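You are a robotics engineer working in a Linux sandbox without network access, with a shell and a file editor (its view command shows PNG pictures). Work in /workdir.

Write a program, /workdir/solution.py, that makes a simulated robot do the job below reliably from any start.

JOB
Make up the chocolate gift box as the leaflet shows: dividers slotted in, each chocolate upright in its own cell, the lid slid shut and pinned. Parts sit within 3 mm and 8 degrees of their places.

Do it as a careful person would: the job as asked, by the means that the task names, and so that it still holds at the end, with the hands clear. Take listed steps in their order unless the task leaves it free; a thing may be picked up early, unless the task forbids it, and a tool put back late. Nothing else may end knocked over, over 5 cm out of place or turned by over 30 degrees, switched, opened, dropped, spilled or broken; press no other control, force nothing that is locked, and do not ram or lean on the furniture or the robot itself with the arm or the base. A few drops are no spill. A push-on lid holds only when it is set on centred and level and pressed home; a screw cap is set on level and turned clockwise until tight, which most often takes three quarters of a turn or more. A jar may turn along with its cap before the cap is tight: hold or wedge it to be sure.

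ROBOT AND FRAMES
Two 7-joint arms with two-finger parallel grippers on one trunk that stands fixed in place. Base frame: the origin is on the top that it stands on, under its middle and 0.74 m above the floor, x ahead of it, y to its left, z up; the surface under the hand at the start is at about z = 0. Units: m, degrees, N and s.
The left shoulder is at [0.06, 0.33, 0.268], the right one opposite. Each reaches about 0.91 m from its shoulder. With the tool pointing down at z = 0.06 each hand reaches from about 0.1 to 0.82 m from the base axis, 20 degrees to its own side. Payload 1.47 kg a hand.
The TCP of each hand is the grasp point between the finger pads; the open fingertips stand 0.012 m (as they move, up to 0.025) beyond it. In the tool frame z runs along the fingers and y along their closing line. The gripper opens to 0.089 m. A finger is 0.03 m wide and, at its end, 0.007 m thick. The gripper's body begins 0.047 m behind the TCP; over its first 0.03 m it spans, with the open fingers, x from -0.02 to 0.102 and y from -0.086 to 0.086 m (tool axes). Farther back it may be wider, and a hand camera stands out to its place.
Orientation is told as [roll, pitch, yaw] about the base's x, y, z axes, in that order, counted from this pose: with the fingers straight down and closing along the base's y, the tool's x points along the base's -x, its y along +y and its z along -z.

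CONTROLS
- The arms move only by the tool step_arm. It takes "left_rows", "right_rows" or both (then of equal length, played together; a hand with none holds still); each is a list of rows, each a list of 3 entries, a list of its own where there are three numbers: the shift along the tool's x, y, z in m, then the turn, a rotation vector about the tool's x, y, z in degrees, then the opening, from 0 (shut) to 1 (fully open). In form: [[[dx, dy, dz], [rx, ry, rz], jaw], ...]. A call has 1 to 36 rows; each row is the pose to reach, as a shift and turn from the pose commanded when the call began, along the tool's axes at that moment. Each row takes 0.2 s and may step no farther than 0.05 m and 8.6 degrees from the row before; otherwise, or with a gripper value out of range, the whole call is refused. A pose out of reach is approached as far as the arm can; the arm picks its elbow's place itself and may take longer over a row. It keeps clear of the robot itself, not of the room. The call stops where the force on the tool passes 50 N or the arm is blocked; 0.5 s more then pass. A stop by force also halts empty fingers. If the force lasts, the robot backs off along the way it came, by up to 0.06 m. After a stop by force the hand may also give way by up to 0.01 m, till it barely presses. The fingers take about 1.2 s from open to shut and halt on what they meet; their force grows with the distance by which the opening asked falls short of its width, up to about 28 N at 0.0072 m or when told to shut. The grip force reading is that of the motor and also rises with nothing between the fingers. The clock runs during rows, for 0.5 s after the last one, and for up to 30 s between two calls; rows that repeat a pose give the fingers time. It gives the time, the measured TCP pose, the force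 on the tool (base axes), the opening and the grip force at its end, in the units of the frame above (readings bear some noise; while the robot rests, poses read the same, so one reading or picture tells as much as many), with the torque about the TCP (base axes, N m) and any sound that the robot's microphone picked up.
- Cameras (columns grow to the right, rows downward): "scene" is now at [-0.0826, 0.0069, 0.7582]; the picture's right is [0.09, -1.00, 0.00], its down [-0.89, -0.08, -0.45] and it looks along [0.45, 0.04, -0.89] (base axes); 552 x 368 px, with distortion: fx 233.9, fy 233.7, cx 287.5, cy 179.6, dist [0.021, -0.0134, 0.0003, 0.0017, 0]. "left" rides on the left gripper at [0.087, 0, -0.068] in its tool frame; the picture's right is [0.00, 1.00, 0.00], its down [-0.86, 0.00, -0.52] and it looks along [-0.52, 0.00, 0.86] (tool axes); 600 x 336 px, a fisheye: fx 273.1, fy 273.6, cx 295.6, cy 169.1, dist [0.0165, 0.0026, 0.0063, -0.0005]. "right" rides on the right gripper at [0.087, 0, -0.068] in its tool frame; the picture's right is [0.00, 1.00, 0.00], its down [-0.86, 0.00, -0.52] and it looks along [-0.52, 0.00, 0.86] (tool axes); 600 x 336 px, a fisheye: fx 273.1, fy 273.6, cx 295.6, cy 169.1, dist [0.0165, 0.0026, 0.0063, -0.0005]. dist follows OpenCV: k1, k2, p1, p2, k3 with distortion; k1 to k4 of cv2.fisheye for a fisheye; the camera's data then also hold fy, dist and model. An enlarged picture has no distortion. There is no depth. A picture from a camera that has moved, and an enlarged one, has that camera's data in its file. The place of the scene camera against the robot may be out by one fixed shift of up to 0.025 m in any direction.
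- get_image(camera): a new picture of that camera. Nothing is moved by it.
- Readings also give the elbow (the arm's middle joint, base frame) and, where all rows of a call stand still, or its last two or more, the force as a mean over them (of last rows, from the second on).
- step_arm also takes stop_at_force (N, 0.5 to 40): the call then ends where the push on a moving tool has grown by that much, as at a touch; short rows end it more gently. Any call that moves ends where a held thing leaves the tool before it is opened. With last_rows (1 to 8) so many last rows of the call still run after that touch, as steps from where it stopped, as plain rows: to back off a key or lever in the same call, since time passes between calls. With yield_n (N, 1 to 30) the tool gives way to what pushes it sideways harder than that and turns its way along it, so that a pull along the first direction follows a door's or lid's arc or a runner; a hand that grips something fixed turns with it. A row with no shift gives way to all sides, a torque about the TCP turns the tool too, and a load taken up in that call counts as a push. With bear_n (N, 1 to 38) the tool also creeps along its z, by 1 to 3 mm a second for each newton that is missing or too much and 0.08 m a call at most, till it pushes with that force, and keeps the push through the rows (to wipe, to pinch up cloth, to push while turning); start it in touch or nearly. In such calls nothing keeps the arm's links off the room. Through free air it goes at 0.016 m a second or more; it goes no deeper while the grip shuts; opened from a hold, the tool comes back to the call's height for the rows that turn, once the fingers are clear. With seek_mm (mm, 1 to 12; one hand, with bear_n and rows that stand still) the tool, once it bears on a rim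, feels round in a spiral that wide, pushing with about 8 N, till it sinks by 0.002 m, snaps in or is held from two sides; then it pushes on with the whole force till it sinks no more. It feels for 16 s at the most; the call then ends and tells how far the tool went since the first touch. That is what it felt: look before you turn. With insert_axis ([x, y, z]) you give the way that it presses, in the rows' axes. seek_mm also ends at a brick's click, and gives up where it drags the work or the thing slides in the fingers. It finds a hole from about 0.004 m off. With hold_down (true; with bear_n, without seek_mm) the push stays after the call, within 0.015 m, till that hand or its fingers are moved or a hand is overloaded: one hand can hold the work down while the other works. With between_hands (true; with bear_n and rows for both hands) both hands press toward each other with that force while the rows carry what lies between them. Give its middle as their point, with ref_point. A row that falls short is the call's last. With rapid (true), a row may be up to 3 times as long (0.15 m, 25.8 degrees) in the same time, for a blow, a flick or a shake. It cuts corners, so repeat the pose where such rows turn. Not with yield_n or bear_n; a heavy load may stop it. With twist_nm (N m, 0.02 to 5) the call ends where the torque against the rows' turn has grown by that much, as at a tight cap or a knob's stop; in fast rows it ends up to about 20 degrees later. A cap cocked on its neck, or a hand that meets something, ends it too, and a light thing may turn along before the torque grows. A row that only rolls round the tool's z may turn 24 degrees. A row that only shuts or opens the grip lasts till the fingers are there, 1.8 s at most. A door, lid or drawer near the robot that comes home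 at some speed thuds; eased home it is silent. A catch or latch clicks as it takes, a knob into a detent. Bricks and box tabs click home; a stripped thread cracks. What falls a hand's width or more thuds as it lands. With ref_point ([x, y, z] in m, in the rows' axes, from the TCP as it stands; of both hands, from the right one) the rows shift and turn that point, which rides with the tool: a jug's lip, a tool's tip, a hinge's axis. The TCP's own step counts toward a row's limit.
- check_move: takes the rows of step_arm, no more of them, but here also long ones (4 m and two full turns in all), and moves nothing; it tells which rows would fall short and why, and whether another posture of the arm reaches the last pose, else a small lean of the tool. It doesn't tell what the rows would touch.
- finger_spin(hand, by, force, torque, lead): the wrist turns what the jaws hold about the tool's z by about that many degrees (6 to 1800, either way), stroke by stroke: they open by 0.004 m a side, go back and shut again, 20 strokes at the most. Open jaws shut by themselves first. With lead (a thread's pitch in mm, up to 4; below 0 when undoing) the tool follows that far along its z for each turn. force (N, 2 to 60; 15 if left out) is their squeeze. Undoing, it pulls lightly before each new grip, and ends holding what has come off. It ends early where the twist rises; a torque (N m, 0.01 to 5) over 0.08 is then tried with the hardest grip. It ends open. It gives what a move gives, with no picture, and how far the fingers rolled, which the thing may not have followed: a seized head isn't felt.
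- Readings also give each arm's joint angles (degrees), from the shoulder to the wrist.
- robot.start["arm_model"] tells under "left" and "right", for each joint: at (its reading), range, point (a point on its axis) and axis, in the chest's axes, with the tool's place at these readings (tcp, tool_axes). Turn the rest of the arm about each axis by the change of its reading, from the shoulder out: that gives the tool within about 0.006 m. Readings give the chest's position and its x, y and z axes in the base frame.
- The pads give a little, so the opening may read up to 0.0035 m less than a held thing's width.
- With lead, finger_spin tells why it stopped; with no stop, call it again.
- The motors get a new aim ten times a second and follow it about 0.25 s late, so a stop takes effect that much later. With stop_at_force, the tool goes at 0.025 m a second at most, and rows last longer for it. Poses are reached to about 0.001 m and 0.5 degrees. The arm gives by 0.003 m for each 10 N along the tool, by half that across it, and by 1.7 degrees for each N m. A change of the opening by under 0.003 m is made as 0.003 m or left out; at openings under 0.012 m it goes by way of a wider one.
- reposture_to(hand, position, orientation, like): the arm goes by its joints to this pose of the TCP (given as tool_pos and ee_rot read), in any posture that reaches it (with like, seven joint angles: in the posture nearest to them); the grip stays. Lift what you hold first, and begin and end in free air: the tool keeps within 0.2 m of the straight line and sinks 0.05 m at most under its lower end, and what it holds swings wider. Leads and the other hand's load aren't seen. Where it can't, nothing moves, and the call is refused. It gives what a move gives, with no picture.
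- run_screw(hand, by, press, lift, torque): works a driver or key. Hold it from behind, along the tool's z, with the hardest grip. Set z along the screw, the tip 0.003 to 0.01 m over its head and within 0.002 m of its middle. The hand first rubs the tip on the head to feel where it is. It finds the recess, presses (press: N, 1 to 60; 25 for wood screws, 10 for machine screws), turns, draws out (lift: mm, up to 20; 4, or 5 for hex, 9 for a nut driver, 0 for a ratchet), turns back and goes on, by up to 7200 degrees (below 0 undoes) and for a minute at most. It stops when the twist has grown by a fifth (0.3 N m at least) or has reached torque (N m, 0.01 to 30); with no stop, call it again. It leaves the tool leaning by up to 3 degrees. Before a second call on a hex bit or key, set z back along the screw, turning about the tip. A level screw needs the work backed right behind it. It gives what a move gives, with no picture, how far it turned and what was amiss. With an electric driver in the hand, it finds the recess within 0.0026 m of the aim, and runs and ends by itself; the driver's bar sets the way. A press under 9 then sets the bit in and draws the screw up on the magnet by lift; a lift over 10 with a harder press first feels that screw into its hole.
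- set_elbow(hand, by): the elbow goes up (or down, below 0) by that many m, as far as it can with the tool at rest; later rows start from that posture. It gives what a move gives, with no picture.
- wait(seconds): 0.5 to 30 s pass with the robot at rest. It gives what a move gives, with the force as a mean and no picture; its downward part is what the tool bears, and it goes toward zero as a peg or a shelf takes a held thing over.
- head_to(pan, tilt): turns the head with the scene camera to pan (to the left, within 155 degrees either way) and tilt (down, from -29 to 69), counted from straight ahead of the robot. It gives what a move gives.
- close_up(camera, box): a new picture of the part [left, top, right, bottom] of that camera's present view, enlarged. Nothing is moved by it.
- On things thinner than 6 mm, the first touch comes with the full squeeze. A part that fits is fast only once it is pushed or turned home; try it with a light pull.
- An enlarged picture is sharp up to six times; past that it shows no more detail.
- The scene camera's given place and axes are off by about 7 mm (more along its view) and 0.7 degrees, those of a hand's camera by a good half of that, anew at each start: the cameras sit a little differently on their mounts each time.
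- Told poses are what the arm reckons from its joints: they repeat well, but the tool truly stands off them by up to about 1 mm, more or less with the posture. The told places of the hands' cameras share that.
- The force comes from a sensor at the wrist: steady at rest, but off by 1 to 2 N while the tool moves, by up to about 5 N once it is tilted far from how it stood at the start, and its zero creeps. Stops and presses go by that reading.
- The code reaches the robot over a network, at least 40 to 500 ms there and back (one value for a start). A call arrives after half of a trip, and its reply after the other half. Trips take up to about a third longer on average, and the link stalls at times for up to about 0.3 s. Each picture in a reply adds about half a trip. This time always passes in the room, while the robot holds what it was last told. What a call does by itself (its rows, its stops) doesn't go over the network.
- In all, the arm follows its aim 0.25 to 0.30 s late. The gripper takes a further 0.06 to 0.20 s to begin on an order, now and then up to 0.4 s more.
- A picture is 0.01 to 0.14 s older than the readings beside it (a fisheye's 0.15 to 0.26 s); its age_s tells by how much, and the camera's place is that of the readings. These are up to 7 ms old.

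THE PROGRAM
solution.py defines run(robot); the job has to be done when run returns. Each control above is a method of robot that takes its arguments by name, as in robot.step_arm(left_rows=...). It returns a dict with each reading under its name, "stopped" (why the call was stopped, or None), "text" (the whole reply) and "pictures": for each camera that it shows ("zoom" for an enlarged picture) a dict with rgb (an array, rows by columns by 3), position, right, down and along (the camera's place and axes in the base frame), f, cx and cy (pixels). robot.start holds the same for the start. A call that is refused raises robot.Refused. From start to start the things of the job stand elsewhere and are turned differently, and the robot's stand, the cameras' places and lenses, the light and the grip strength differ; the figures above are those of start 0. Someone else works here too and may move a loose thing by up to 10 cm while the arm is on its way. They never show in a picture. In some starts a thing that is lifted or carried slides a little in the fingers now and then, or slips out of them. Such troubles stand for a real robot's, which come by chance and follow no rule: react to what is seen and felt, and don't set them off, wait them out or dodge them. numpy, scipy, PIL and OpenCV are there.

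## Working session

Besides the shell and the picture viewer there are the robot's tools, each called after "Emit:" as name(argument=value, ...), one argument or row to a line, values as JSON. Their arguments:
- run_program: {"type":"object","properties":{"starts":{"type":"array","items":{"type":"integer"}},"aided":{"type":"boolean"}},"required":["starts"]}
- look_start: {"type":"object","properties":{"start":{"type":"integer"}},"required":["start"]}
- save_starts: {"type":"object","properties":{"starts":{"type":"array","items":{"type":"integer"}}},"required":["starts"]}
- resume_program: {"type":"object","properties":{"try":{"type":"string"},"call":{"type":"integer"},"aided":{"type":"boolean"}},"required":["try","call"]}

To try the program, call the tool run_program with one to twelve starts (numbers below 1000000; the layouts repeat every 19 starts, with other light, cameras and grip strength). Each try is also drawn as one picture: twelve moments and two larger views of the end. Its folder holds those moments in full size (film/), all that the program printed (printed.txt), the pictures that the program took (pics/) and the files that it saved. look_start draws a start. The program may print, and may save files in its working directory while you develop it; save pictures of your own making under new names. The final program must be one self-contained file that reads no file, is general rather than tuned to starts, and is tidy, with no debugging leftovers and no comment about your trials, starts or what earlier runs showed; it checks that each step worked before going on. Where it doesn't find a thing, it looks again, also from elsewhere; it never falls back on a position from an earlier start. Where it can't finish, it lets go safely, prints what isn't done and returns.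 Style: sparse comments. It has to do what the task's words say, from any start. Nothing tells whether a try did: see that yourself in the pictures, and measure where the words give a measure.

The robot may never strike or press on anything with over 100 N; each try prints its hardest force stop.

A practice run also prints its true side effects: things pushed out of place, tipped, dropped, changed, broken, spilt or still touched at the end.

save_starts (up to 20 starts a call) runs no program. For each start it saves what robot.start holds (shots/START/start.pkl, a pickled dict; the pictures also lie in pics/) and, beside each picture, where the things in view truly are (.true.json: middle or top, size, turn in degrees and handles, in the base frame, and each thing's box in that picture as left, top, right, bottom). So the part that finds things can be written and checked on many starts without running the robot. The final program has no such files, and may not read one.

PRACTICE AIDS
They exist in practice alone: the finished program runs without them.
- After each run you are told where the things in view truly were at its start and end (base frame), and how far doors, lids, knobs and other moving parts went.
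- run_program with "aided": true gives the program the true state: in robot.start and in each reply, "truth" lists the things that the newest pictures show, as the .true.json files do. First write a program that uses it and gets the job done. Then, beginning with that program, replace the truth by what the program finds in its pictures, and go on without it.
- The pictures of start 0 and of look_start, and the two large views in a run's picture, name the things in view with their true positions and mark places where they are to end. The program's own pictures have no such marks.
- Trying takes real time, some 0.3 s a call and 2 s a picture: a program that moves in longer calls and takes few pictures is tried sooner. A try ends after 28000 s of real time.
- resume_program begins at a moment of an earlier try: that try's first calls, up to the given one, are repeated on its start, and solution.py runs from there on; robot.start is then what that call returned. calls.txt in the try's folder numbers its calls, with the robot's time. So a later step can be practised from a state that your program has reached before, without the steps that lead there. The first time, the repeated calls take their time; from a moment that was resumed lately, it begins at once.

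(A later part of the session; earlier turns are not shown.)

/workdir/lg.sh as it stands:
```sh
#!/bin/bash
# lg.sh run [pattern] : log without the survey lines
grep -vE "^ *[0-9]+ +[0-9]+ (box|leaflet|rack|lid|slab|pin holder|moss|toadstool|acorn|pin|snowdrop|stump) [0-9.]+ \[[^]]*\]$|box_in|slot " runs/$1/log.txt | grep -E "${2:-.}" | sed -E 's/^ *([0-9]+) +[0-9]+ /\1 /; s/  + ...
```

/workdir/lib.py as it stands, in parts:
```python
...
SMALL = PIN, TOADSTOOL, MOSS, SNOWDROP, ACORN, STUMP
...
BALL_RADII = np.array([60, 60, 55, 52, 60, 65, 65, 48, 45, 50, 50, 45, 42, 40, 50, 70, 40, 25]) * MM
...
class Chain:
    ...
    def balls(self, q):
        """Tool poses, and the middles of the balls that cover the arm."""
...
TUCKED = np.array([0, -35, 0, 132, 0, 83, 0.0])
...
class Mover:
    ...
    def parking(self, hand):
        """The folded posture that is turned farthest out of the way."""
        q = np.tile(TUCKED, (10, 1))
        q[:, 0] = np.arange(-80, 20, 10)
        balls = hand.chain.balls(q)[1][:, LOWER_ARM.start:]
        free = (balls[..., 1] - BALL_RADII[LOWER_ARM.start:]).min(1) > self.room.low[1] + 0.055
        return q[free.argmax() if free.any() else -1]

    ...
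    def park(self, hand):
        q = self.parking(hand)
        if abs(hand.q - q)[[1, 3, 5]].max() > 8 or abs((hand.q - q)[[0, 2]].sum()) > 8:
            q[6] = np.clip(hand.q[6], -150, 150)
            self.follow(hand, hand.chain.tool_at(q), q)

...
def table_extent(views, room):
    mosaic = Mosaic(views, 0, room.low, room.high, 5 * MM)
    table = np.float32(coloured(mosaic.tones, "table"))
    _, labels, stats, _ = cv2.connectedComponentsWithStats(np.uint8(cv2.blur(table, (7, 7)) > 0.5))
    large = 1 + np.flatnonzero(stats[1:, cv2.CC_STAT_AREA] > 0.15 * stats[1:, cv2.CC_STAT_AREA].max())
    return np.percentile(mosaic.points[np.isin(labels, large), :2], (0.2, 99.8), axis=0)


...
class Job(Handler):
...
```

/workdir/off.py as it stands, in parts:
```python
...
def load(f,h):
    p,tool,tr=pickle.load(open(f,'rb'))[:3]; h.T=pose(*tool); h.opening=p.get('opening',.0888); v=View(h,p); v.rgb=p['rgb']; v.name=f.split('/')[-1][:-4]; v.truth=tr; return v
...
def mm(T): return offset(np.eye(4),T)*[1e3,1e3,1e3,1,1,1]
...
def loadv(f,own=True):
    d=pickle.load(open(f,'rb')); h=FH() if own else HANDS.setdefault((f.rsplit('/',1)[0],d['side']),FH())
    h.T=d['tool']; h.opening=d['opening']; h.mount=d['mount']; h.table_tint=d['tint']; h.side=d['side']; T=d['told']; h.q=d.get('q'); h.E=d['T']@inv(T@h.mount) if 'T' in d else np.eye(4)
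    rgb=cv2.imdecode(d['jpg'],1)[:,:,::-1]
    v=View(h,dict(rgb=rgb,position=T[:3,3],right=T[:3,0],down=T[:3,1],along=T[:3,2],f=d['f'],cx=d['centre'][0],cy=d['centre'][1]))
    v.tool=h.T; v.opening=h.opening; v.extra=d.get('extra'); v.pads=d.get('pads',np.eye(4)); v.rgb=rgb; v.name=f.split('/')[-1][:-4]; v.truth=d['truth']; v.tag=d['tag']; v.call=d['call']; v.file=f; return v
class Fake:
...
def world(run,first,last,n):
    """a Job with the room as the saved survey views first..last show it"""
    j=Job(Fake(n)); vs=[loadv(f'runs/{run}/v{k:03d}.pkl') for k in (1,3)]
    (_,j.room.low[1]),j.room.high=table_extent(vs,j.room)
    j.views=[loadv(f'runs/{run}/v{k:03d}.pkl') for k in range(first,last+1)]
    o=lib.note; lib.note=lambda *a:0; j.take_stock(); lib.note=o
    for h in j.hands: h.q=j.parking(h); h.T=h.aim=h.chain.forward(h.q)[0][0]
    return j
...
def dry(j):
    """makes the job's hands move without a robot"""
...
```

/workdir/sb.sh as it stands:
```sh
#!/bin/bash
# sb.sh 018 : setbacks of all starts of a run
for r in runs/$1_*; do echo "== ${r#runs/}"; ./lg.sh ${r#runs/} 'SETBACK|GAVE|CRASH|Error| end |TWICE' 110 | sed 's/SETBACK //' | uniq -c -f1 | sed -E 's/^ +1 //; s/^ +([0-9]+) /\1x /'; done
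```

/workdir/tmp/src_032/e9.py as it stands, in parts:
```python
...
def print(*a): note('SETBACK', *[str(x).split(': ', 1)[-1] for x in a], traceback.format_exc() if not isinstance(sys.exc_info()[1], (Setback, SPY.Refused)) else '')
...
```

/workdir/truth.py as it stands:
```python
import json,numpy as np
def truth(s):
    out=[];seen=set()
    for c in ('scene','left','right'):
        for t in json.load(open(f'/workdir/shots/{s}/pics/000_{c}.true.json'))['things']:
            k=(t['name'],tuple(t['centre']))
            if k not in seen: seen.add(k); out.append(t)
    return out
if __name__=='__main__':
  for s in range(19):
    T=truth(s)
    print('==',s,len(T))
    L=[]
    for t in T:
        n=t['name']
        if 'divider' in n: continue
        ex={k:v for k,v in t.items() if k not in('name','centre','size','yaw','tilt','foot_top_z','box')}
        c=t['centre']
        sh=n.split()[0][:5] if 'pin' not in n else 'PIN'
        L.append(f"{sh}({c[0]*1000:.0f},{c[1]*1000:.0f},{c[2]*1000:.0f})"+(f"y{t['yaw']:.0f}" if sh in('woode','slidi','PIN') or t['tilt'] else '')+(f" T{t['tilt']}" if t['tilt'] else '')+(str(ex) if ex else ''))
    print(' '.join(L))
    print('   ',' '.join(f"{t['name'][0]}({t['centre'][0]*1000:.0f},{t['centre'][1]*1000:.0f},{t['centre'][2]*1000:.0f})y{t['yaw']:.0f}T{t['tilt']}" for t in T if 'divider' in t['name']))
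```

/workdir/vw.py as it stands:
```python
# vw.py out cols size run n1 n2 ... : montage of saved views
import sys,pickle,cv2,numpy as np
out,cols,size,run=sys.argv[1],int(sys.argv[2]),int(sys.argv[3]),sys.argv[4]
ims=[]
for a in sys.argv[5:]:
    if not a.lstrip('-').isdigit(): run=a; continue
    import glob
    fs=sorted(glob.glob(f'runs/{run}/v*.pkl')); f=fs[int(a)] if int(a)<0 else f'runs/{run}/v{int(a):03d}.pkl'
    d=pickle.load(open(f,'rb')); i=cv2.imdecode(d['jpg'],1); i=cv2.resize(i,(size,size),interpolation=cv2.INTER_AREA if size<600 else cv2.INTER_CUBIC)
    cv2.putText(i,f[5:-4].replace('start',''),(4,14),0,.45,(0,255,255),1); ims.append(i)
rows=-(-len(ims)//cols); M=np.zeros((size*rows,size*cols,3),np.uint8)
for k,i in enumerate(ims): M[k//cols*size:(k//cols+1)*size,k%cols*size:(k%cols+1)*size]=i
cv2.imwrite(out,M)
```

Emit:
run_program(
  starts=[171,172,173,177,178,180,182,183,184,185,188,189],
  aided=true,
)

```text
start 171: the program ran to its end; ended at 1081 s after 650 calls; force stops 0; side effects: none; picture: runs/032_start171/film.png
truly, at the start (base frame, m): wooden chocolate box middle [0.369, 0.066, 0.023], turned -88.0 degrees; long divider middle [0.277, -0.309, 0.019], turned -112.0 degrees; long divider middle [0.316, -0.325, 0.019], turned -112.0 degrees; short divider middle [0.354, -0.341, 0.019], turned -112.0 degrees; short divider middle [0.393, -0.357, 0.019], turned -112.0 degrees; moss chocolate middle [0.476, 0.228, 0.013], turned -78.0 degrees; toadstool chocolate middle [0.429, 0.286, 0.026], turned -76.0 degrees; stump chocolate middle [0.292, 0.454, 0.012], turned 118.0 degrees; snowdrop chocolate middle [0.225, 0.079, 0.014], turned -142.0 degrees; acorn chocolate middle [0.408, 0.434, 0.015], turned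 129.0 degrees; moss chocolate middle [0.368, 0.498, 0.013], turned -100.0 degrees; toadstool chocolate middle [0.257, 0.186, 0.014], turned -157.0 degrees; stump chocolate middle [0.185, 0.134, 0.012], turned -9.0 degrees; snowdrop chocolate middle [0.212, -0.068, 0.014], turned 24.0 degrees; sliding lid middle [0.338, -0.13, 0.009], turned -96.0 degrees; toadstool lock pin middle [0.114, 0.201, 0.006], turned 9.0 degrees
truly, at the end (base frame, m): wooden chocolate box middle [0.37, 0.067, 0.023], turned -87.0 degrees; long divider middle [0.392, 0.068, 0.015], turned -87.0 degrees; long divider middle [0.348, 0.066, 0.015], turned -87.0 degrees; short divider middle [0.371, 0.043, 0.015], turned 3.0 degrees; short divider middle [0.368, 0.09, 0.015], turned 3.0 degrees; moss chocolate middle [0.324, 0.111, 0.018], turned -176.0 degrees; toadstool chocolate middle [0.326, 0.064, 0.019], turned -145.0 degrees; stump chocolate middle [0.328, 0.017, 0.017], turned -47.0 degrees; snowdrop chocolate middle [0.416, 0.022, 0.019], turned 63.0 degrees; acorn chocolate middle [0.369, 0.067, 0.02], turned 38.0 degrees; moss chocolate middle [0.372, 0.019, 0.018], turned 52.0 degrees; toadstool chocolate middle [0.412, 0.116, 0.019], turned -143.0 degrees; stump chocolate middle [0.414, 0.068, 0.017], turned 52.0 degrees; snowdrop chocolate middle [0.368, 0.114, 0.019], turned -31.0 degrees; sliding lid middle [0.369, 0.065, 0.046], turned -87.0 degrees; toadstool lock pin middle [0.373, -0.007, 0.051], turned 14.0 degrees

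start 172: the program ran to its end; ended at 1239 s after 710 calls; force stops 0; side effects: none; picture: runs/032_start172/film.png
truly, at the start (base frame, m): wooden chocolate box middle [0.331, -0.038, 0.023], turned -93.0 degrees; long divider middle [0.35, -0.486, 0.019], turned -58.0 degrees; long divider middle [0.386, -0.463, 0.019], turned -58.0 degrees; short divider middle [0.421, -0.441, 0.019], turned -58.0 degrees; short divider middle [0.457, -0.419, 0.019], turned -58.0 degrees; moss chocolate middle [0.275, 0.324, 0.013], turned 101.0 degrees; toadstool chocolate middle [0.308, 0.391, 0.014], turned 125.0 degrees; stump chocolate middle [0.363, 0.409, 0.012], turned -64.0 degrees; snowdrop chocolate middle [0.475, 0.126, 0.014], turned -70.0 degrees; acorn chocolate middle [0.459, 0.034, 0.015], turned -160.0 degrees; moss chocolate middle [0.198, 0.209, 0.025], turned 172.0 degrees; toadstool chocolate middle [0.206, -0.042, 0.014], turned -178.0 degrees; stump chocolate middle [0.325, 0.1, 0.024], turned -149.0 degrees; snowdrop chocolate middle [0.148, 0.108, 0.011], turned 63.0 degrees; sliding lid middle [0.251, -0.25, 0.009], turned -82.0 degrees; toadstool lock pin middle [0.452, 0.184, 0.006], turned -147.0 degrees
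truly, at the end (base frame, m): wooden chocolate box middle [0.333, -0.037, 0.023], turned -92.0 degrees; long divider middle [0.355, -0.038, 0.015], turned 88.0 degrees; long divider middle [0.311, -0.036, 0.015], turned -92.0 degrees; short divider middle [0.332, -0.061, 0.015], turned -2.0 degrees; short divider middle [0.334, -0.014, 0.015], turned -2.0 degrees; moss chocolate middle [0.332, -0.084, 0.018], turned 156.0 degrees; toadstool chocolate middle [0.379, 0.009, 0.019], turned 161.0 degrees; stump chocolate middle [0.288, -0.082, 0.017], turned -32.0 degrees; snowdrop chocolate middle [0.335, 0.009, 0.019], turned -78.0 degrees; acorn chocolate middle [0.333, -0.038, 0.02], turned -134.0 degrees; moss chocolate middle [0.291, 0.011, 0.018], turned 52.0 degrees; toadstool chocolate middle [0.291, -0.036, 0.019], turned -174.0 degrees; stump chocolate middle [0.378, -0.04, 0.017], turned 116.0 degrees; snowdrop chocolate middle [0.374, -0.086, 0.019], turned -21.0 degrees; sliding lid middle [0.333, -0.039, 0.046], turned -92.0 degrees; toadstool lock pin middle [0.331, -0.111, 0.051], turned -94.0 degrees

start 173: the program ran to its end; ended at 1344 s after 737 calls; force stops 0; side effects: none; picture: runs/032_start173/film.png
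truly, at the start (base frame, m): wooden chocolate box middle [0.289, -0.095, 0.023], turned -93.0 degrees; long divider middle [0.308, -0.494, 0.019], turned -96.0 degrees; long divider middle [0.35, -0.499, 0.019], turned -96.0 degrees; short divider middle [0.392, -0.503, 0.019], turned -96.0 degrees; short divider middle [0.433, -0.508, 0.019], turned -96.0 degrees; moss chocolate middle [0.203, 0.31, 0.013], turned -79.0 degrees; toadstool chocolate middle [0.204, 0.149, 0.026], turned -77.0 degrees; stump chocolate middle [0.191, 0.057, 0.012], turned 1.0 degrees; snowdrop chocolate middle [0.424, -0.112, 0.014], turned -131.0 degrees; acorn chocolate middle [0.296, 0.042, 0.018], turned 146.0 degrees; moss chocolate middle [0.33, 0.336, 0.013], turned 77.0 degrees; toadstool chocolate middle [0.293, 0.217, 0.026], turned -110.0 degrees; stump chocolate middle [0.384, 0.233, 0.013], turned 97.0 degrees; snowdrop chocolate middle [0.415, 0.082, 0.011], turned 99.0 degrees; sliding lid middle [0.322, -0.293, 0.009], turned -96.0 degrees; toadstool lock pin middle [0.469, 0.207, 0.006], turned 124.0 degrees
truly, at the end (base frame, m): wooden chocolate box middle [0.29, -0.094, 0.023], turned -93.0 degrees; long divider middle [0.312, -0.095, 0.015], turned -93.0 degrees; long divider middle [0.268, -0.093, 0.015], turned 87.0 degrees; short divider middle [0.289, -0.118, 0.015], turned -3.0 degrees; short divider middle [0.291, -0.071, 0.015], turned -3.0 degrees; moss chocolate middle [0.248, -0.046, 0.018], turned 124.0 degrees; toadstool chocolate middle [0.336, -0.05, 0.019], turned 15.0 degrees; stump chocolate middle [0.335, -0.097, 0.017], turned -23.0 degrees; snowdrop chocolate middle [0.293, -0.048, 0.019], turned -179.0 degrees; acorn chocolate middle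 [0.289, -0.094, 0.02], turned 178.0 degrees; moss chocolate middle [0.287, -0.141, 0.018], turned 78.0 degrees; toadstool chocolate middle [0.246, -0.092, 0.019], turned 177.0 degrees; stump chocolate middle [0.244, -0.14, 0.017], turned 15.0 degrees; snowdrop chocolate middle [0.332, -0.144, 0.019], turned 75.0 degrees; sliding lid middle [0.29, -0.097, 0.046], turned -93.0 degrees; toadstool lock pin middle [0.286, -0.168, 0.051], turned -133.0 degrees

start 177: the program ran to its end; ended at 1120 s after 664 calls; force stops 0; side effects: none; picture: runs/032_start177/film.png
truly, at the start (base frame, m): wooden chocolate box middle [0.365, -0.026, 0.023], turned -94.0 degrees; long divider middle [0.188, -0.44, 0.019], turned -62.0 degrees; long divider middle [0.225, -0.42, 0.019], turned -62.0 degrees; short divider middle [0.262, -0.4, 0.019], turned -62.0 degrees; short divider middle [0.299, -0.38, 0.019], turned -62.0 degrees; moss chocolate middle [0.404, 0.331, 0.013], turned 59.0 degrees; toadstool chocolate middle [0.245, 0.22, 0.014], turned 90.0 degrees; stump chocolate middle [0.235, 0.029, 0.012], turned 115.0 degrees; snowdrop chocolate middle [0.361, 0.235, 0.026], turned -6.0 degrees; acorn chocolate middle [0.308, 0.242, 0.027], turned 119.0 degrees; moss chocolate middle [0.245, 0.102, 0.013], turned 1.0 degrees; toadstool chocolate middle [0.461, 0.1, 0.014], turned -175.0 degrees; stump chocolate middle [0.38, 0.409, 0.012], turned 33.0 degrees; snowdrop chocolate middle [0.473, 0.266, 0.014], turned 150.0 degrees; sliding lid middle [0.243, -0.205, 0.009], turned -89.0 degrees; toadstool lock pin middle [0.302, 0.387, 0.006], turned 107.0 degrees
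truly, at the end (base frame, m): wooden chocolate box middle [0.366, -0.026, 0.023], turned -94.0 degrees; long divider middle [0.388, -0.027, 0.015], turned -94.0 degrees; long divider middle [0.344, -0.024, 0.015], turned -94.0 degrees; short divider middle [0.365, -0.049, 0.015], turned -4.0 degrees; short divider middle [0.368, -0.002, 0.015], turned -4.0 degrees; moss chocolate middle [0.326, 0.024, 0.018], turned 14.0 degrees; toadstool chocolate middle [0.414, 0.018, 0.019], turned 130.0 degrees; stump chocolate middle [0.319, -0.068, 0.017], turned -146.0 degrees; snowdrop chocolate middle [0.369, 0.021, 0.019], turned -84.0 degrees; acorn chocolate middle [0.366, -0.026, 0.02], turned 118.0 degrees; moss chocolate middle [0.364, -0.072, 0.018], turned -25.0 degrees; toadstool chocolate middle [0.322, -0.022, 0.019], turned -174.0 degrees; stump chocolate middle [0.412, -0.028, 0.017], turned 1.0 degrees; snowdrop chocolate middle [0.407, -0.075, 0.019], turned -70.0 degrees; sliding lid middle [0.366, -0.027, 0.046], turned -93.0 degrees; toadstool lock pin middle [0.362, -0.099, 0.051], turned -123.0 degrees

start 178: the program ran to its end; ended at 1926 s after 1043 calls; force stops 0; side effects: none; picture: runs/032_start178/film.png
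truly, at the start (base frame, m): wooden chocolate box middle [0.368, -0.041, 0.023], turned -91.0 degrees; long divider middle [0.313, -0.453, 0.019], turned -79.0 degrees; long divider middle [0.354, -0.445, 0.019], turned -79.0 degrees; short divider middle [0.396, -0.437, 0.019], turned -79.0 degrees; short divider middle [0.437, -0.429, 0.019], turned -79.0 degrees; moss chocolate middle [0.24, 0.119, 0.013], turned 167.0 degrees; toadstool chocolate middle [0.463, 0.243, 0.014], turned -46.0 degrees; stump chocolate middle [0.199, 0.276, 0.012], turned 124.0 degrees; snowdrop chocolate middle [0.425, 0.292, 0.014], turned -7.0 degrees; acorn chocolate middle [0.218, 0.025, 0.015], turned 149.0 degrees; moss chocolate middle [0.445, 0.346, 0.013], turned -162.0 degrees; toadstool chocolate middle [0.384, 0.397, 0.014], turned 41.0 degrees; stump chocolate middle [0.253, 0.361, 0.012], turned -110.0 degrees; snowdrop chocolate middle [0.47, 0.075, 0.014], turned 155.0 degrees; sliding lid middle [0.394, -0.241, 0.009], turned -68.0 degrees; toadstool lock pin middle [0.357, 0.301, 0.006], turned 76.0 degrees
truly, at the end (base frame, m): wooden chocolate box middle [0.368, -0.041, 0.023], turned -91.0 degrees; long divider middle [0.389, -0.041, 0.015], turned -91.0 degrees; long divider middle [0.345, -0.04, 0.015], turned -91.0 degrees; short divider middle [0.367, -0.064, 0.015], turned 179.0 degrees; short divider middle [0.368, -0.017, 0.015], turned -2.0 degrees; moss chocolate middle [0.325, 0.008, 0.018], turned -37.0 degrees; toadstool chocolate middle [0.324, -0.04, 0.019], turned -113.0 degrees; stump chocolate middle [0.322, -0.086, 0.017], turned 161.0 degrees; snowdrop chocolate middle [0.411, -0.089, 0.019], turned 52.0 degrees; acorn chocolate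 middle [0.368, -0.041, 0.02], turned 109.0 degrees; moss chocolate middle [0.367, -0.088, 0.018], turned -177.0 degrees; toadstool chocolate middle [0.414, 0.005, 0.019], turned -109.0 degrees; stump chocolate middle [0.411, -0.041, 0.017], turned 66.0 degrees; snowdrop chocolate middle [0.369, 0.006, 0.019], turned -152.0 degrees; sliding lid middle [0.368, -0.042, 0.046], turned -91.0 degrees; toadstool lock pin middle [0.366, -0.115, 0.051], turned 98.0 degrees

start 180: the program ran to its end; ended at 1788 s after 837 calls; force stops 0; side effects: none; picture: runs/032_start180/film.png
truly, at the start (base frame, m): wooden chocolate box middle [0.348, -0.026, 0.023], turned -90.0 degrees; long divider middle [0.336, -0.401, 0.019], turned -116.0 degrees; long divider middle [0.374, -0.42, 0.019], turned -116.0 degrees; short divider middle [0.412, -0.438, 0.019], turned -116.0 degrees; short divider middle [0.45, -0.456, 0.019], turned -116.0 degrees; moss chocolate middle [0.455, 0.181, 0.015], turned 31.0 degrees; toadstool chocolate middle [0.324, 0.421, 0.014], turned -104.0 degrees; stump chocolate middle [0.237, -0.075, 0.012], turned -138.0 degrees; snowdrop chocolate middle [0.461, -0.064, 0.014], turned 101.0 degrees; acorn chocolate middle [0.214, 0.278, 0.015], turned -27.0 degrees; moss chocolate middle [0.331, 0.094, 0.025], turned 115.0 degrees; toadstool chocolate middle [0.412, 0.344, 0.014], turned -83.0 degrees; stump chocolate middle [0.461, -0.137, 0.012], turned -59.0 degrees; snowdrop chocolate middle [0.204, -0.011, 0.014], turned 75.0 degrees; sliding lid middle [0.298, -0.222, 0.009], turned 24.0 degrees; toadstool lock pin middle [0.163, 0.231, 0.006], turned -173.0 degrees
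truly, at the end (base frame, m): wooden chocolate box middle [0.35, -0.026, 0.023], turned -90.0 degrees; long divider middle [0.372, -0.026, 0.015], turned -90.0 degrees; long divider middle [0.328, -0.026, 0.015], turned -90.0 degrees; short divider middle [0.349, -0.049, 0.015], turned 0.0 degrees; short divider middle [0.35, -0.002, 0.015], turned 0.0 degrees; moss chocolate middle [0.35, -0.073, 0.018], turned 85.0 degrees; toadstool chocolate middle [0.394, 0.02, 0.019], turned -79.0 degrees; stump chocolate middle [0.306, -0.073, 0.017], turned -90.0 degrees; snowdrop chocolate middle [0.35, 0.021, 0.019], turned 159.0 degrees; acorn chocolate middle [0.35, -0.026, 0.02], turned 66.0 degrees; moss chocolate middle [0.306, 0.021, 0.018], turned -50.0 degrees; toadstool chocolate middle [0.306, -0.025, 0.019], turned 171.0 degrees; stump chocolate middle [0.394, -0.027, 0.017], turned -89.0 degrees; snowdrop chocolate middle [0.394, -0.073, 0.019], turned 144.0 degrees; sliding lid middle [0.35, -0.028, 0.046], turned -90.0 degrees; toadstool lock pin middle [0.35, -0.1, 0.051], turned -107.0 degrees

start 182: the program ran to its end; ended at 1529 s after 843 calls; force stops 0; side effects: none; picture: runs/032_start182/film.png
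truly, at the start (base frame, m): wooden chocolate box middle [0.278, -0.129, 0.023], turned -98.0 degrees; long divider middle [0.143, -0.546, 0.019], turned -68.0 degrees; long divider middle [0.182, -0.53, 0.019], turned -68.0 degrees; short divider middle [0.221, -0.514, 0.019], turned -68.0 degrees; short divider middle [0.259, -0.498, 0.019], turned -68.0 degrees; moss chocolate middle [0.238, 0.313, 0.013], turned 18.0 degrees; toadstool chocolate middle [0.348, 0.054, 0.014], turned 21.0 degrees; stump chocolate middle [0.271, 0.132, 0.024], turned 100.0 degrees; snowdrop chocolate middle [0.126, 0.178, 0.014], turned 135.0 degrees; acorn chocolate middle [0.101, -0.092, 0.015], turned -31.0 degrees; moss chocolate middle [0.141, -0.174, 0.013], turned -169.0 degrees; toadstool chocolate middle [0.318, -0.033, 0.013], turned -4.0 degrees; stump chocolate middle [0.363, 0.198, 0.012], turned -167.0 degrees; snowdrop chocolate middle [0.191, 0.15, 0.026], turned 27.0 degrees; sliding lid middle [0.242, -0.328, 0.009], turned -97.0 degrees; toadstool lock pin middle [0.324, 0.358, 0.006], turned -151.0 degrees
truly, at the end (base frame, m): wooden chocolate box middle [0.278, -0.13, 0.023], turned -98.0 degrees; long divider middle [0.299, -0.133, 0.015], turned 82.0 degrees; long divider middle [0.256, -0.127, 0.015], turned 82.0 degrees; short divider middle [0.274, -0.153, 0.015], turned 172.0 degrees; short divider middle [0.281, -0.106, 0.015], turned -8.0 degrees; moss chocolate middle [0.271, -0.176, 0.018], turned -77.0 degrees; toadstool chocolate middle [0.327, -0.09, 0.019], turned -120.0 degrees; stump chocolate middle [0.227, -0.17, 0.017], turned -8.0 degrees; snowdrop chocolate middle [0.283, -0.083, 0.019], turned 77.0 degrees; acorn chocolate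 middle [0.278, -0.13, 0.02], turned -86.0 degrees; moss chocolate middle [0.241, -0.077, 0.018], turned 10.0 degrees; toadstool chocolate middle [0.234, -0.124, 0.019], turned -118.0 degrees; stump chocolate middle [0.32, -0.136, 0.017], turned 128.0 degrees; snowdrop chocolate middle [0.315, -0.182, 0.019], turned 100.0 degrees; sliding lid middle [0.278, -0.132, 0.046], turned -98.0 degrees; toadstool lock pin middle [0.267, -0.203, 0.051], turned -156.0 degrees

start 183: the program ran to its end; ended at 1737 s after 880 calls; force stops 0; side effects: none; picture: runs/032_start183/film.png
truly, at the start (base frame, m): wooden chocolate box middle [0.354, -0.027, 0.023], turned -88.0 degrees; long divider middle [0.186, -0.402, 0.019], turned -82.0 degrees; long divider middle [0.227, -0.396, 0.019], turned -82.0 degrees; short divider middle [0.269, -0.391, 0.019], turned -82.0 degrees; short divider middle [0.311, -0.385, 0.019], turned -82.0 degrees; moss chocolate middle [0.282, 0.355, 0.013], turned -87.0 degrees; toadstool chocolate middle [0.296, 0.187, 0.026], turned -1.0 degrees; stump chocolate middle [0.384, 0.103, 0.024], turned -118.0 degrees; snowdrop chocolate middle [0.478, -0.111, 0.014], turned -161.0 degrees; acorn chocolate middle [0.476, 0.266, 0.015], turned 175.0 degrees; moss chocolate middle [0.238, 0.001, 0.013], turned -61.0 degrees; toadstool chocolate middle [0.359, 0.268, 0.026], turned -96.0 degrees; stump chocolate middle [0.237, 0.198, 0.012], turned 105.0 degrees; snowdrop chocolate middle [0.458, 0.178, 0.014], turned 91.0 degrees; sliding lid middle [0.346, -0.209, 0.009], turned -93.0 degrees; toadstool lock pin middle [0.435, 0.343, 0.006], turned -38.0 degrees
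truly, at the end (base frame, m): wooden chocolate box middle [0.353, -0.032, 0.023], turned -88.0 degrees; long divider middle [0.375, -0.031, 0.015], turned -88.0 degrees; long divider middle [0.331, -0.033, 0.015], turned -88.0 degrees; short divider middle [0.354, -0.055, 0.015], turned 2.0 degrees; short divider middle [0.353, -0.008, 0.015], turned 2.0 degrees; moss chocolate middle [0.354, -0.079, 0.018], turned 160.0 degrees; toadstool chocolate middle [0.394, 0.016, 0.019], turned 74.0 degrees; stump chocolate middle [0.31, -0.08, 0.017], turned -108.0 degrees; snowdrop chocolate middle [0.351, 0.015, 0.019], turned 159.0 degrees; acorn chocolate middle [0.353, -0.032, 0.02], turned -144.0 degrees; moss chocolate middle [0.308, 0.014, 0.018], turned 134.0 degrees; toadstool chocolate middle [0.308, -0.032, 0.019], turned -145.0 degrees; stump chocolate middle [0.397, -0.031, 0.017], turned 100.0 degrees; snowdrop chocolate middle [0.398, -0.077, 0.019], turned -111.0 degrees; sliding lid middle [0.353, -0.035, 0.046], turned -88.0 degrees; toadstool lock pin middle [0.356, -0.106, 0.051], turned -120.0 degrees

start 184: the program ran to its end; ended at 1469 s after 747 calls; force stops 0; side effects: none; picture: runs/032_start184/film.png
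truly, at the start (base frame, m): wooden chocolate box middle [0.301, -0.231, 0.023], turned -90.0 degrees; long divider middle [0.295, -0.599, 0.019], turned -101.0 degrees; long divider middle [0.337, -0.607, 0.019], turned -101.0 degrees; short divider middle [0.378, -0.615, 0.019], turned -101.0 degrees; short divider middle [0.419, -0.623, 0.019], turned -101.0 degrees; moss chocolate middle [0.214, 0.049, 0.025], turned 9.0 degrees; toadstool chocolate middle [0.35, 0.19, 0.014], turned 10.0 degrees; stump chocolate middle [0.418, -0.103, 0.012], turned -91.0 degrees; snowdrop chocolate middle [0.169, -0.311, 0.014], turned 77.0 degrees; acorn chocolate middle [0.144, -0.243, 0.015], turned -50.0 degrees; moss chocolate middle [0.417, 0.129, 0.013], turned -6.0 degrees; toadstool chocolate middle [0.209, 0.139, 0.014], turned -46.0 degrees; stump chocolate middle [0.418, 0.0, 0.012], turned -105.0 degrees; snowdrop chocolate middle [0.368, 0.036, 0.026], turned -171.0 degrees; sliding lid middle [0.316, -0.423, 0.009], turned -99.0 degrees; toadstool lock pin middle [0.267, 0.194, 0.006], turned 49.0 degrees
truly, at the end (base frame, m): wooden chocolate box middle [0.3, -0.231, 0.023], turned -90.0 degrees; long divider middle [0.322, -0.231, 0.015], turned -90.0 degrees; long divider middle [0.279, -0.231, 0.015], turned -90.0 degrees; short divider middle [0.301, -0.255, 0.015], turned 0.0 degrees; short divider middle [0.301, -0.208, 0.015], turned 0.0 degrees; moss chocolate middle [0.257, -0.185, 0.018], turned 21.0 degrees; toadstool chocolate middle [0.344, -0.184, 0.019], turned -92.0 degrees; stump chocolate middle [0.256, -0.278, 0.017], turned -90.0 degrees; snowdrop chocolate middle [0.3, -0.184, 0.019], turned 69.0 degrees; acorn chocolate middle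 [0.3, -0.231, 0.02], turned 164.0 degrees; moss chocolate middle [0.3, -0.279, 0.018], turned -57.0 degrees; toadstool chocolate middle [0.257, -0.231, 0.019], turned -81.0 degrees; stump chocolate middle [0.344, -0.231, 0.017], turned -44.0 degrees; snowdrop chocolate middle [0.344, -0.278, 0.019], turned 1.0 degrees; sliding lid middle [0.301, -0.233, 0.046], turned -90.0 degrees; toadstool lock pin middle [0.301, -0.305, 0.051], turned 8.0 degrees

start 185: the program ran to its end; ended at 305 s after 123 calls; force stops 0; side effects: none; picture: runs/032_start185/film.png
truly, at the start (base frame, m): wooden chocolate box middle [0.347, 0.057, 0.023], turned -91.0 degrees; long divider middle [0.325, -0.32, 0.019], turned -110.0 degrees; long divider middle [0.364, -0.334, 0.019], turned -110.0 degrees; short divider middle [0.404, -0.348, 0.019], turned -110.0 degrees; short divider middle [0.443, -0.362, 0.019], turned -110.0 degrees; moss chocolate middle [0.309, 0.425, 0.014], turned 93.0 degrees; toadstool chocolate middle [0.469, 0.052, 0.014], turned 30.0 degrees; stump chocolate middle [0.264, 0.403, 0.012], turned 1.0 degrees; snowdrop chocolate middle [0.474, 0.166, 0.014], turned 179.0 degrees; acorn chocolate middle [0.312, 0.212, 0.027], turned -135.0 degrees; moss chocolate middle [0.462, 0.249, 0.013], turned -85.0 degrees; toadstool chocolate middle [0.37, 0.507, 0.014], turned 141.0 degrees; stump chocolate middle [0.231, 0.1, 0.012], turned -174.0 degrees; snowdrop chocolate middle [0.229, 0.233, 0.011], turned 41.0 degrees; sliding lid middle [0.392, -0.13, 0.009], turned -78.0 degrees; toadstool lock pin middle [0.184, 0.39, 0.006], turned 16.0 degrees
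truly, at the end (base frame, m): wooden chocolate box middle [0.347, 0.057, 0.023], turned -91.0 degrees; long divider middle [0.325, -0.32, 0.019], turned -110.0 degrees; long divider middle [0.364, -0.334, 0.019], turned -110.0 degrees; short divider middle [0.404, -0.348, 0.019], turned -110.0 degrees; short divider middle [0.443, -0.362, 0.019], turned -110.0 degrees; moss chocolate middle [0.31, 0.424, 0.014], turned 93.0 degrees; toadstool chocolate middle [0.469, 0.052, 0.014], turned 30.0 degrees; stump chocolate middle [0.264, 0.403, 0.012], turned 1.0 degrees; snowdrop chocolate middle [0.474, 0.166, 0.014], turned 179.0 degrees; acorn chocolate middle [0.312, 0.212, 0.027], turned -135.0 degrees; moss chocolate middle [0.462, 0.249, 0.013], turned -85.0 degrees; toadstool chocolate middle [0.37, 0.507, 0.014], turned 141.0 degrees; stump chocolate middle [0.231, 0.1, 0.012], turned -174.0 degrees; snowdrop chocolate middle [0.229, 0.233, 0.011], turned 41.0 degrees; sliding lid middle [0.392, -0.13, 0.009], turned -78.0 degrees; toadstool lock pin middle [0.184, 0.39, 0.006], turned 16.0 degrees

start 188: the program ran to its end; ended at 1448 s after 810 calls; force stops 0; side effects: none; picture: runs/032_start188/film.png
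truly, at the start (base frame, m): wooden chocolate box middle [0.322, -0.025, 0.023], turned -68.0 degrees; long divider middle [0.285, -0.449, 0.019], turned -58.0 degrees; long divider middle [0.32, -0.427, 0.019], turned -58.0 degrees; short divider middle [0.356, -0.404, 0.019], turned -58.0 degrees; short divider middle [0.392, -0.382, 0.019], turned -58.0 degrees; moss chocolate middle [0.248, 0.165, 0.015], turned 15.0 degrees; toadstool chocolate middle [0.465, 0.207, 0.013], turned 87.0 degrees; stump chocolate middle [0.24, 0.114, 0.012], turned -4.0 degrees; snowdrop chocolate middle [0.473, 0.098, 0.014], turned 17.0 degrees; acorn chocolate middle [0.258, 0.344, 0.015], turned -77.0 degrees; moss chocolate middle [0.369, 0.185, 0.025], turned -127.0 degrees; toadstool chocolate middle [0.291, 0.409, 0.014], turned -125.0 degrees; stump chocolate middle [0.415, 0.34, 0.012], turned -70.0 degrees; snowdrop chocolate middle [0.483, 0.273, 0.014], turned 50.0 degrees; sliding lid middle [0.348, -0.223, 0.009], turned -90.0 degrees; toadstool lock pin middle [0.474, 0.044, 0.006], turned -37.0 degrees
truly, at the end (base frame, m): wooden chocolate box middle [0.321, -0.024, 0.023], turned -68.0 degrees; long divider middle [0.342, -0.016, 0.015], turned 112.0 degrees; long divider middle [0.301, -0.032, 0.015], turned -68.0 degrees; short divider middle [0.33, -0.046, 0.015], turned 22.0 degrees; short divider middle [0.313, -0.003, 0.015], turned 22.0 degrees; moss chocolate middle [0.262, 0.003, 0.018], turned -24.0 degrees; toadstool chocolate middle [0.465, 0.207, 0.013], turned 87.0 degrees; stump chocolate middle [0.278, -0.01, 0.036], turned 39.0 degrees; snowdrop chocolate middle [0.38, -0.051, 0.019], turned -145.0 degrees; acorn chocolate middle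 [0.322, -0.024, 0.02], turned -66.0 degrees; moss chocolate middle [0.339, -0.068, 0.018], turned -154.0 degrees; toadstool chocolate middle [0.345, 0.036, 0.019], turned -79.0 degrees; stump chocolate middle [0.363, -0.009, 0.017], turned -41.0 degrees; snowdrop chocolate middle [0.304, 0.019, 0.019], turned 1.0 degrees; sliding lid middle [0.348, -0.223, 0.009], turned -90.0 degrees; toadstool lock pin middle [0.474, 0.044, 0.006], turned -37.0 degrees

start 189: the program ran to its end; ended at 1531 s after 884 calls; force stops 0; side effects: none; picture: runs/032_start189/film.png
truly, at the start (base frame, m): wooden chocolate box middle [0.298, -0.226, 0.023], turned -90.0 degrees; long divider middle [0.285, -0.661, 0.019], turned -64.0 degrees; long divider middle [0.322, -0.642, 0.019], turned -64.0 degrees; short divider middle [0.36, -0.624, 0.019], turned -64.0 degrees; short divider middle [0.398, -0.605, 0.019], turned -64.0 degrees; moss chocolate middle [0.34, 0.208, 0.013], turned 33.0 degrees; toadstool chocolate middle [0.184, -0.211, 0.014], turned 169.0 degrees; stump chocolate middle [0.263, -0.048, 0.024], turned -161.0 degrees; snowdrop chocolate middle [0.408, -0.203, 0.014], turned 136.0 degrees; acorn chocolate middle [0.203, -0.073, 0.027], turned 35.0 degrees; moss chocolate middle [0.213, 0.128, 0.013], turned -19.0 degrees; toadstool chocolate middle [0.404, 0.109, 0.014], turned 36.0 degrees; stump chocolate middle [0.41, 0.047, 0.012], turned 60.0 degrees; snowdrop chocolate middle [0.415, -0.309, 0.014], turned -11.0 degrees; sliding lid middle [0.263, -0.405, 0.009], turned -89.0 degrees; toadstool lock pin middle [0.153, 0.132, 0.006], turned -75.0 degrees
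truly, at the end (base frame, m): wooden chocolate box middle [0.298, -0.225, 0.023], turned -90.0 degrees; long divider middle [0.32, -0.225, 0.015], turned 90.0 degrees; long divider middle [0.276, -0.224, 0.015], turned -90.0 degrees; short divider middle [0.298, -0.248, 0.015], turned 0.0 degrees; short divider middle [0.298, -0.201, 0.015], turned 0.0 degrees; moss chocolate middle [0.254, -0.178, 0.018], turned 7.0 degrees; toadstool chocolate middle [0.253, -0.225, 0.019], turned 119.0 degrees; stump chocolate middle [0.341, -0.225, 0.017], turned -114.0 degrees; snowdrop chocolate middle [0.298, -0.178, 0.019], turned 68.0 degrees; acorn chocolate middle [0.298, -0.225, 0.02], turned 68.0 degrees; moss chocolate middle [0.298, -0.272, 0.018], turned 3.0 degrees; toadstool chocolate middle [0.341, -0.178, 0.019], turned -52.0 degrees; stump chocolate middle [0.254, -0.271, 0.017], turned 134.0 degrees; snowdrop chocolate middle [0.341, -0.272, 0.019], turned 72.0 degrees; sliding lid middle [0.298, -0.227, 0.046], turned -90.0 degrees; toadstool lock pin middle [0.298, -0.298, 0.051], turned -138.0 degrees
```

```bash
cd /workdir; ./sb.sh 032; ./lg.sh 032_start185 . 200 | head -30
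```

```text
== 032_start171
614 the acorn is not where it should be. 
1081 end done 15
== 032_start172
295 the short divider slipped out of the fingers. 
1239 end done 15
== 032_start173
1344 end done 15
== 032_start177
597 the fingers missed the moss. 
1120 end done 15
== 032_start178
330 the short divider slipped out of the fingers. 
382 LOOK TWICE {'snowdrop': 4}
944 the stump slipped out of the fingers. 
988 LOOK TWICE {'snowdrop': 3}
1038 the stump is not where it should be. 
1142 the left hand finds no free way. 
1206 LOOK TWICE {'stump': -1}
1262 the toadstool slipped out of the fingers. 
1312 LOOK TWICE {'stump': 4}
1637 the pin is not where it should be. 
1716 the fingers met something beside the pin. 
1803 the pin slipped out of the fingers. 
1926 end done 15
== 032_start180
739 the moss slipped out of the fingers. 
1213 the toadstool slipped out of the fingers. 
1522 the lid slipped out of the fingers. 
1788 end done 15
== 032_start182
568 the snowdrop is not where it should be. 
634 LOOK TWICE {'acorn': -1}
1079 the right arm was stopped on its way. 
1529 end done 15
== 032_start183
238 the long divider does not go into its slots. 
372 the long divider slipped out of the fingers. 
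425 LOOK TWICE {'snowdrop': 3}
952 no snowdrop is to be seen. 
1266 the stump slipped out of the fingers. 
1737 end done 15
== 032_start184
446 the toadstool is not where it should be. 
1468 end done 15
== 032_start185
8x 36 the left hand finds no free way. 
305 end NOT DONE 0
== 032_start188
2x 495 the stump slipped out of the fingers. 
876 LOOK TWICE {'snowdrop': 1, 'stump': 3}
900 no stump is to be seen. 
958 LOOK TWICE {'stump': -1}
982 no stump is to be seen. 
1056 LOOK TWICE {'snowdrop': 5, 'stump': -1}
1089 no stump is to be seen. 
1149 LOOK TWICE {'snowdrop': 2, 'stump': 2}
1177 no stump is to be seen. 
1234 LOOK TWICE {'stump': -1}
1265 no stump is to be seen. 
1324 LOOK TWICE {'stump': -1}
1348 no stump is to be seen. 
1407 LOOK TWICE {'stump': -1}
1438 no stump is to be seen. 
1448 end NOT DONE 11
== 032_start189
804 the toadstool slipped out of the fingers. 
1296 the pin is not to be seen in its place. 
1391 the pin slipped out of the fingers. 
1531 end done 15
0 /workdir/runs/032_start185 [0.3999, 0.2333, 0.3482]
0 STEP long divider [ 0. 22.] 
36 SETBACK the left hand finds no free way. 
36 STEP long divider [ 0. 22.] 
69 SETBACK the left hand finds no free way. 
69 STEP long divider [ 0. 22.] 
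117 SETBACK the left hand finds no free way. 
117 STEP long divider [ 0. 22.] 
149 SETBACK the left hand finds no free way. 
149 STEP long divider [ 0. 22.] 
182 SETBACK the left hand finds no free way. 
182 STEP long divider [ 0. 22.] 
230 SETBACK the left hand finds no free way. 
230 STEP long divider [ 0. 22.] 
260 SETBACK the left hand finds no free way. 
260 STEP long divider [ 0. 22.] 
293 SETBACK the left hand finds no free way. 
305 end NOT DONE 0
```

```bash
cd /workdir && cat > tmp/k.py <<'EOF'
from off import *
for r in sorted(glob.glob('runs/03[12]_*')+glob.glob('runs/02[167]_*'),key=lambda r:int(r.split('start')[1])%19):
    n=int(r.split('start')[1])%19
    j=Job(Fake(n)); vs=[loadv(f'{r}/v{k:03d}.pkl') for k in (1,3)]
    print(n,r[5:],table_extent(vs,j.room).ravel(),end=' | ')
EOF
python3 tmp/k.py; python3 -c "
import pickle,glob
for f in sorted(glob.glob('runs/032_start185/v*.pkl'))[:12]: d=pickle.load(open(f,'rb')); print(f[-8:],d['side'],d['tag'].split()[-3:],d['tool'][:3,3].round(3))
"; python3 vw.py tmp/o.png 2 500 032_start185 1 3
```

```text
0 032_start171 [-0.05 -0.54  0.75  0.7 ] | 0 026_start38 [-0.04 -0.53  0.74  0.69] | 1 032_start172 [-0.06 -0.65  0.74  0.6 ] | 1 026_start39 [-0.06 -0.64  0.75  0.6 ] | 2 032_start173 [-0.06 -0.69  0.69  0.55] | 2 026_start40 [-0.06 -0.68  0.69  0.55] | 3 031_start136 [-0.05 -0.54  0.74  0.69] | 3 031_start117 [-0.04 -0.54  0.74  0.69] | 3 031_start155 [-0.06 -0.54  0.75  0.7 ] | 3 027_start79 [-0.06 -0.54  0.74  0.71] | 3 026_start60 [-0.04 -0.54  0.75  0.69] | 3 027_start98 [-0.06 -0.54  0.74  0.7 ] | 4 031_start137 [-0.06 -0.74  0.6   0.5 ] | 4 031_start156 [-0.06 -0.74  0.59  0.5 ] | 4 031_start99 [-0.06 -0.75  0.6   0.51] | 4 031_start118 [-0.06 -0.73  0.6   0.5 ] | 4 027_start61 [-0.06 -0.74  0.6   0.5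 ] | 4 026_start42 [-0.06 -0.74  0.6   0.5 ] | 4 027_start80 [-0.06 -0.75  0.6   0.5 ] | 4 021_start4 [-0.06 -0.75  0.6   0.5 ] | 5 021_start5 [-0.06 -0.69  0.7   0.55] | 5 026_start43 [-0.06 -0.7   0.7   0.55] | 5 027_start62 [-0.06 -0.68  0.7   0.55] | 6 032_start177 [-0.06 -0.64  0.75  0.6 ] | 6 021_start6 [-0.06 -0.63  0.74  0.61] | 7 032_start178 [-0.06 -0.65  0.75  0.6 ] | 7 026_start45 [-0.04 -0.64  0.75  0.6 ] | 8 027_start65 [-0.04 -0.64  0.74  0.6 ] | 8 026_start46 [-0.05 -0.64  0.74  0.6 ] | 9 032_start180 [-0.06 -0.64  0.74  0.6 ] | 9 026_start47 [-0.04 -0.63  0.75  0.61] | 10 027_start67 [-0.05 -0.64  0.74  0.6 ] | 10 021_start10 [-0.04 -0.64  0.75  0.59] | 10 026_start48 [-0.05 -0.64  0.75  0.6 ] | 11 032_start182 [-0.06 -0.74  0.65  0.5 ] | 11 031_start87 [-0.06 -0.75  0.65  0.49] | 11 021_start11 [-0.06 -0.74  0.64  0.5 ] | 11 026_start49 [-0.06 -0.74  0.65  0.5 ] | 11 027_start68 [-0.06 -0.73  0.64  0.5 ] | 12 032_start183 [-0.05 -0.64  0.74  0.59] | 12 021_start12 [-0.05 -0.64  0.75  0.59] | 13 032_start184 [-0.06 -0.84  0.7   0.4 ] | 13 027_start70 [-0.06 -0.85  0.69  0.4 ] | 13 021_start13 [-0.06 -0.84  0.69  0.4 ] | 14 032_start185 [-0.06 -0.53  0.75  0.71] | 14 021_start14 [-0.04 -0.54  0.75  0.7 ] | 14 026_start52 [-0.05 -0.54  0.74  0.69] | 15 021_start15 [-0.04 -0.64  0.75  0.6 ] | 15 027_start72 [-0.06 -0.63  0.75  0.6 ] | 16 021_start16 [-0.06 -0.64  0.75  0.6 ] | 16 027_start73 [-0.06 -0.64  0.75  0.61] | 17 032_start188 [-0.04 -0.64  0.74  0.59] | 17 021_start17 [-0.05 -0.64  0.75  0.6 ] | 18 032_start189 [-0.06 -0.83  0.7   0.4 ] | 18 021_start18 [-0.06 -0.85  0.69  0.4 ] | 18 027_start75 [-0.06 -0.84  0.69  0.4 ] | v000.pkl right ['add', 'get_ready', 'find_table'] [ 0.401 -0.33   0.357]
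v001.pkl right ['add', 'get_ready', 'find_table'] [ 0.401 -0.33   0.357]
v002.pkl left ['add', 'get_ready', 'find_table'] [0.4   0.33  0.358]
v003.pkl left ['add', 'get_ready', 'find_table'] [0.4   0.33  0.358]
v004.pkl right ['get_ready', 'survey', 'overview'] [ 0.311 -0.245  0.358]
v005.pkl right ['get_ready', 'survey', 'overview'] [0.311 0.001 0.357]
v006.pkl left ['get_ready', 'survey', 'overview'] [0.31  0.417 0.357]
v007.pkl left ['get_ready', 'survey', 'overview'] [0.31  0.246 0.357]
v008.pkl right ['get_ready', 'survey', 'overview'] [ 0.371 -0.184  0.358]
v009.pkl right ['get_ready', 'survey', 'overview'] [0.357 0.06  0.358]
v010.pkl left ['get_ready', 'survey', 'overview'] [0.37  0.477 0.357]
v011.pkl left ['get_ready', 'survey', 'overview'] [0.37  0.307 0.357]
```

View /workdir/tmp/o.png

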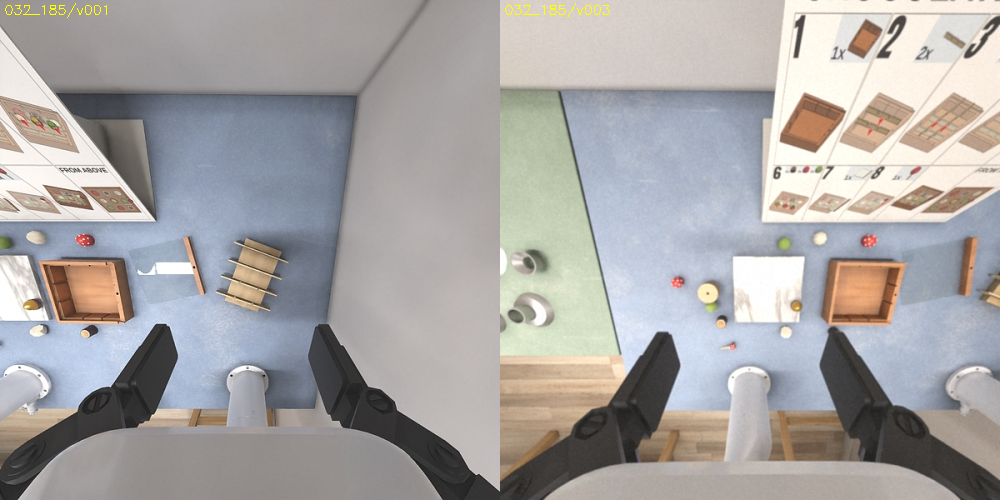

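```bash
cd /workdir && cat > tmp/k.py <<'EOF'
from off import *
j=dry(world('032_start185',4,7,14)); print(j.room.low,[ (t.kind.name,mm(t.T)[[0,1,5]]) for t in j.room.things if t.kind not in SMALL])
for low in (-.52,-.525,-.53,-.535,-.54,-.55,-.63,-.68):
    j.room.low[1]=low; print(low,[j.parking(h)[0] for h in j.hands],end=';')
j=dry(world('032_start185',4,7,14))
q=np.tile(TUCKED,(10,1)); q[:,0]=np.arange(-80,20,10); T,b=j.right.chain.balls(q); print(); print((b[...,1]-BALL_RADII)[:,4:].min(1)*1e3,(b[...,1]-BALL_RADII)[:,4:].argmin(1)+4); print(T[:,:3,3].T)
for h,k in((j.right,5),(j.left,7)):
    d=pickle.load(open(f'runs/032_start185/v{k:03d}.pkl','rb')); h.q=d['q']; h.T=h.aim=d['tool']
j.park(j.right); print(j.right.q,j.parking(j.right))
EOF
python3 tmp/k.py; head -40 runs/032_start185/calls.txt | cut -c1-200
```

```text
[-0.06 -0.53] [('box', array([352.  ,  55.92,  90.  ])), ('leaflet', array([517.55,  77.  ,   0.  ])), ('rack', array([ 388.94, -342.06,   70.  ])), ('lid', array([ 397.05, -131.  ,  -78.  ])), ('slab', array([349.69, 285.  ,   1.  ])), ('pin holder', array([346.34, 429.42,   0.  ])), ('rack with dividers', array([ 388.94, -342.06,   70.  ]))]
-0.52 [np.float64(10.0), np.float64(-80.0)];-0.525 [np.float64(10.0), np.float64(-80.0)];-0.53 [np.float64(10.0), np.float64(-80.0)];-0.535 [np.float64(10.0), np.float64(-80.0)];-0.54 [np.float64(-10.0), np.float64(-80.0)];-0.55 [np.float64(-10.0), np.float64(-80.0)];-0.63 [np.float64(-30.0), np.float64(-80.0)];-0.68 [np.float64(-40.0), np.float64(-80.0)];
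[-735.45 -717.9  -689.33 -650.6  -602.88 -550.06 -503.59 -483.7  -494.88 -515.08] [17 17 17 17 17 15  9  6  5  5]
[[ 0.11  0.16  0.21  0.25  0.29  0.32  0.34  0.36  0.36  0.36]
 [-0.63 -0.61 -0.59 -0.56 -0.52 -0.48 -0.43 -0.38 -0.33 -0.28]
 [ 0.33  0.33  0.33  0.33  0.33  0.33  0.33  0.33  0.33  0.33]]
[ 61.3  11.5   0.9  81.8 -15.2 114.3 149.5] [ 10. -35.   0. 132.   0.  83.   0.]
1 1.1 s step_arm
2 2.0 s step_arm
3 5.7 s reposture_to
4 6.8 s wait
5 7.0 s close_up
6 7.3 s close_up
7 11.0 s reposture_to
8 12.1 s wait
9 12.3 s close_up
10 12.6 s close_up
11 15.6 s reposture_to
12 16.5 s step_arm
13 19.6 s reposture_to
14 20.7 s wait
15 20.9 s close_up
16 23.2 s reposture_to
17 24.3 s wait
18 24.5 s close_up
19 25.6 s step_arm
20 28.5 s reposture_to
21 29.6 s wait
22 29.8 s close_up
23 35.1 s reposture_to
24 36.3 s wait
25 36.5 s close_up
26 49.9 s reposture_to
27 52.1 s reposture_to
28 53.3 s wait
29 53.5 s close_up
30 55.4 s reposture_to
31 56.5 s wait
32 56.7 s close_up
33 61.4 s reposture_to
34 62.6 s wait
35 62.7 s close_up
36 68.1 s reposture_to
37 69.3 s wait
38 69.5 s close_up
39 81.9 s reposture_to
40 85.1 s reposture_to
```

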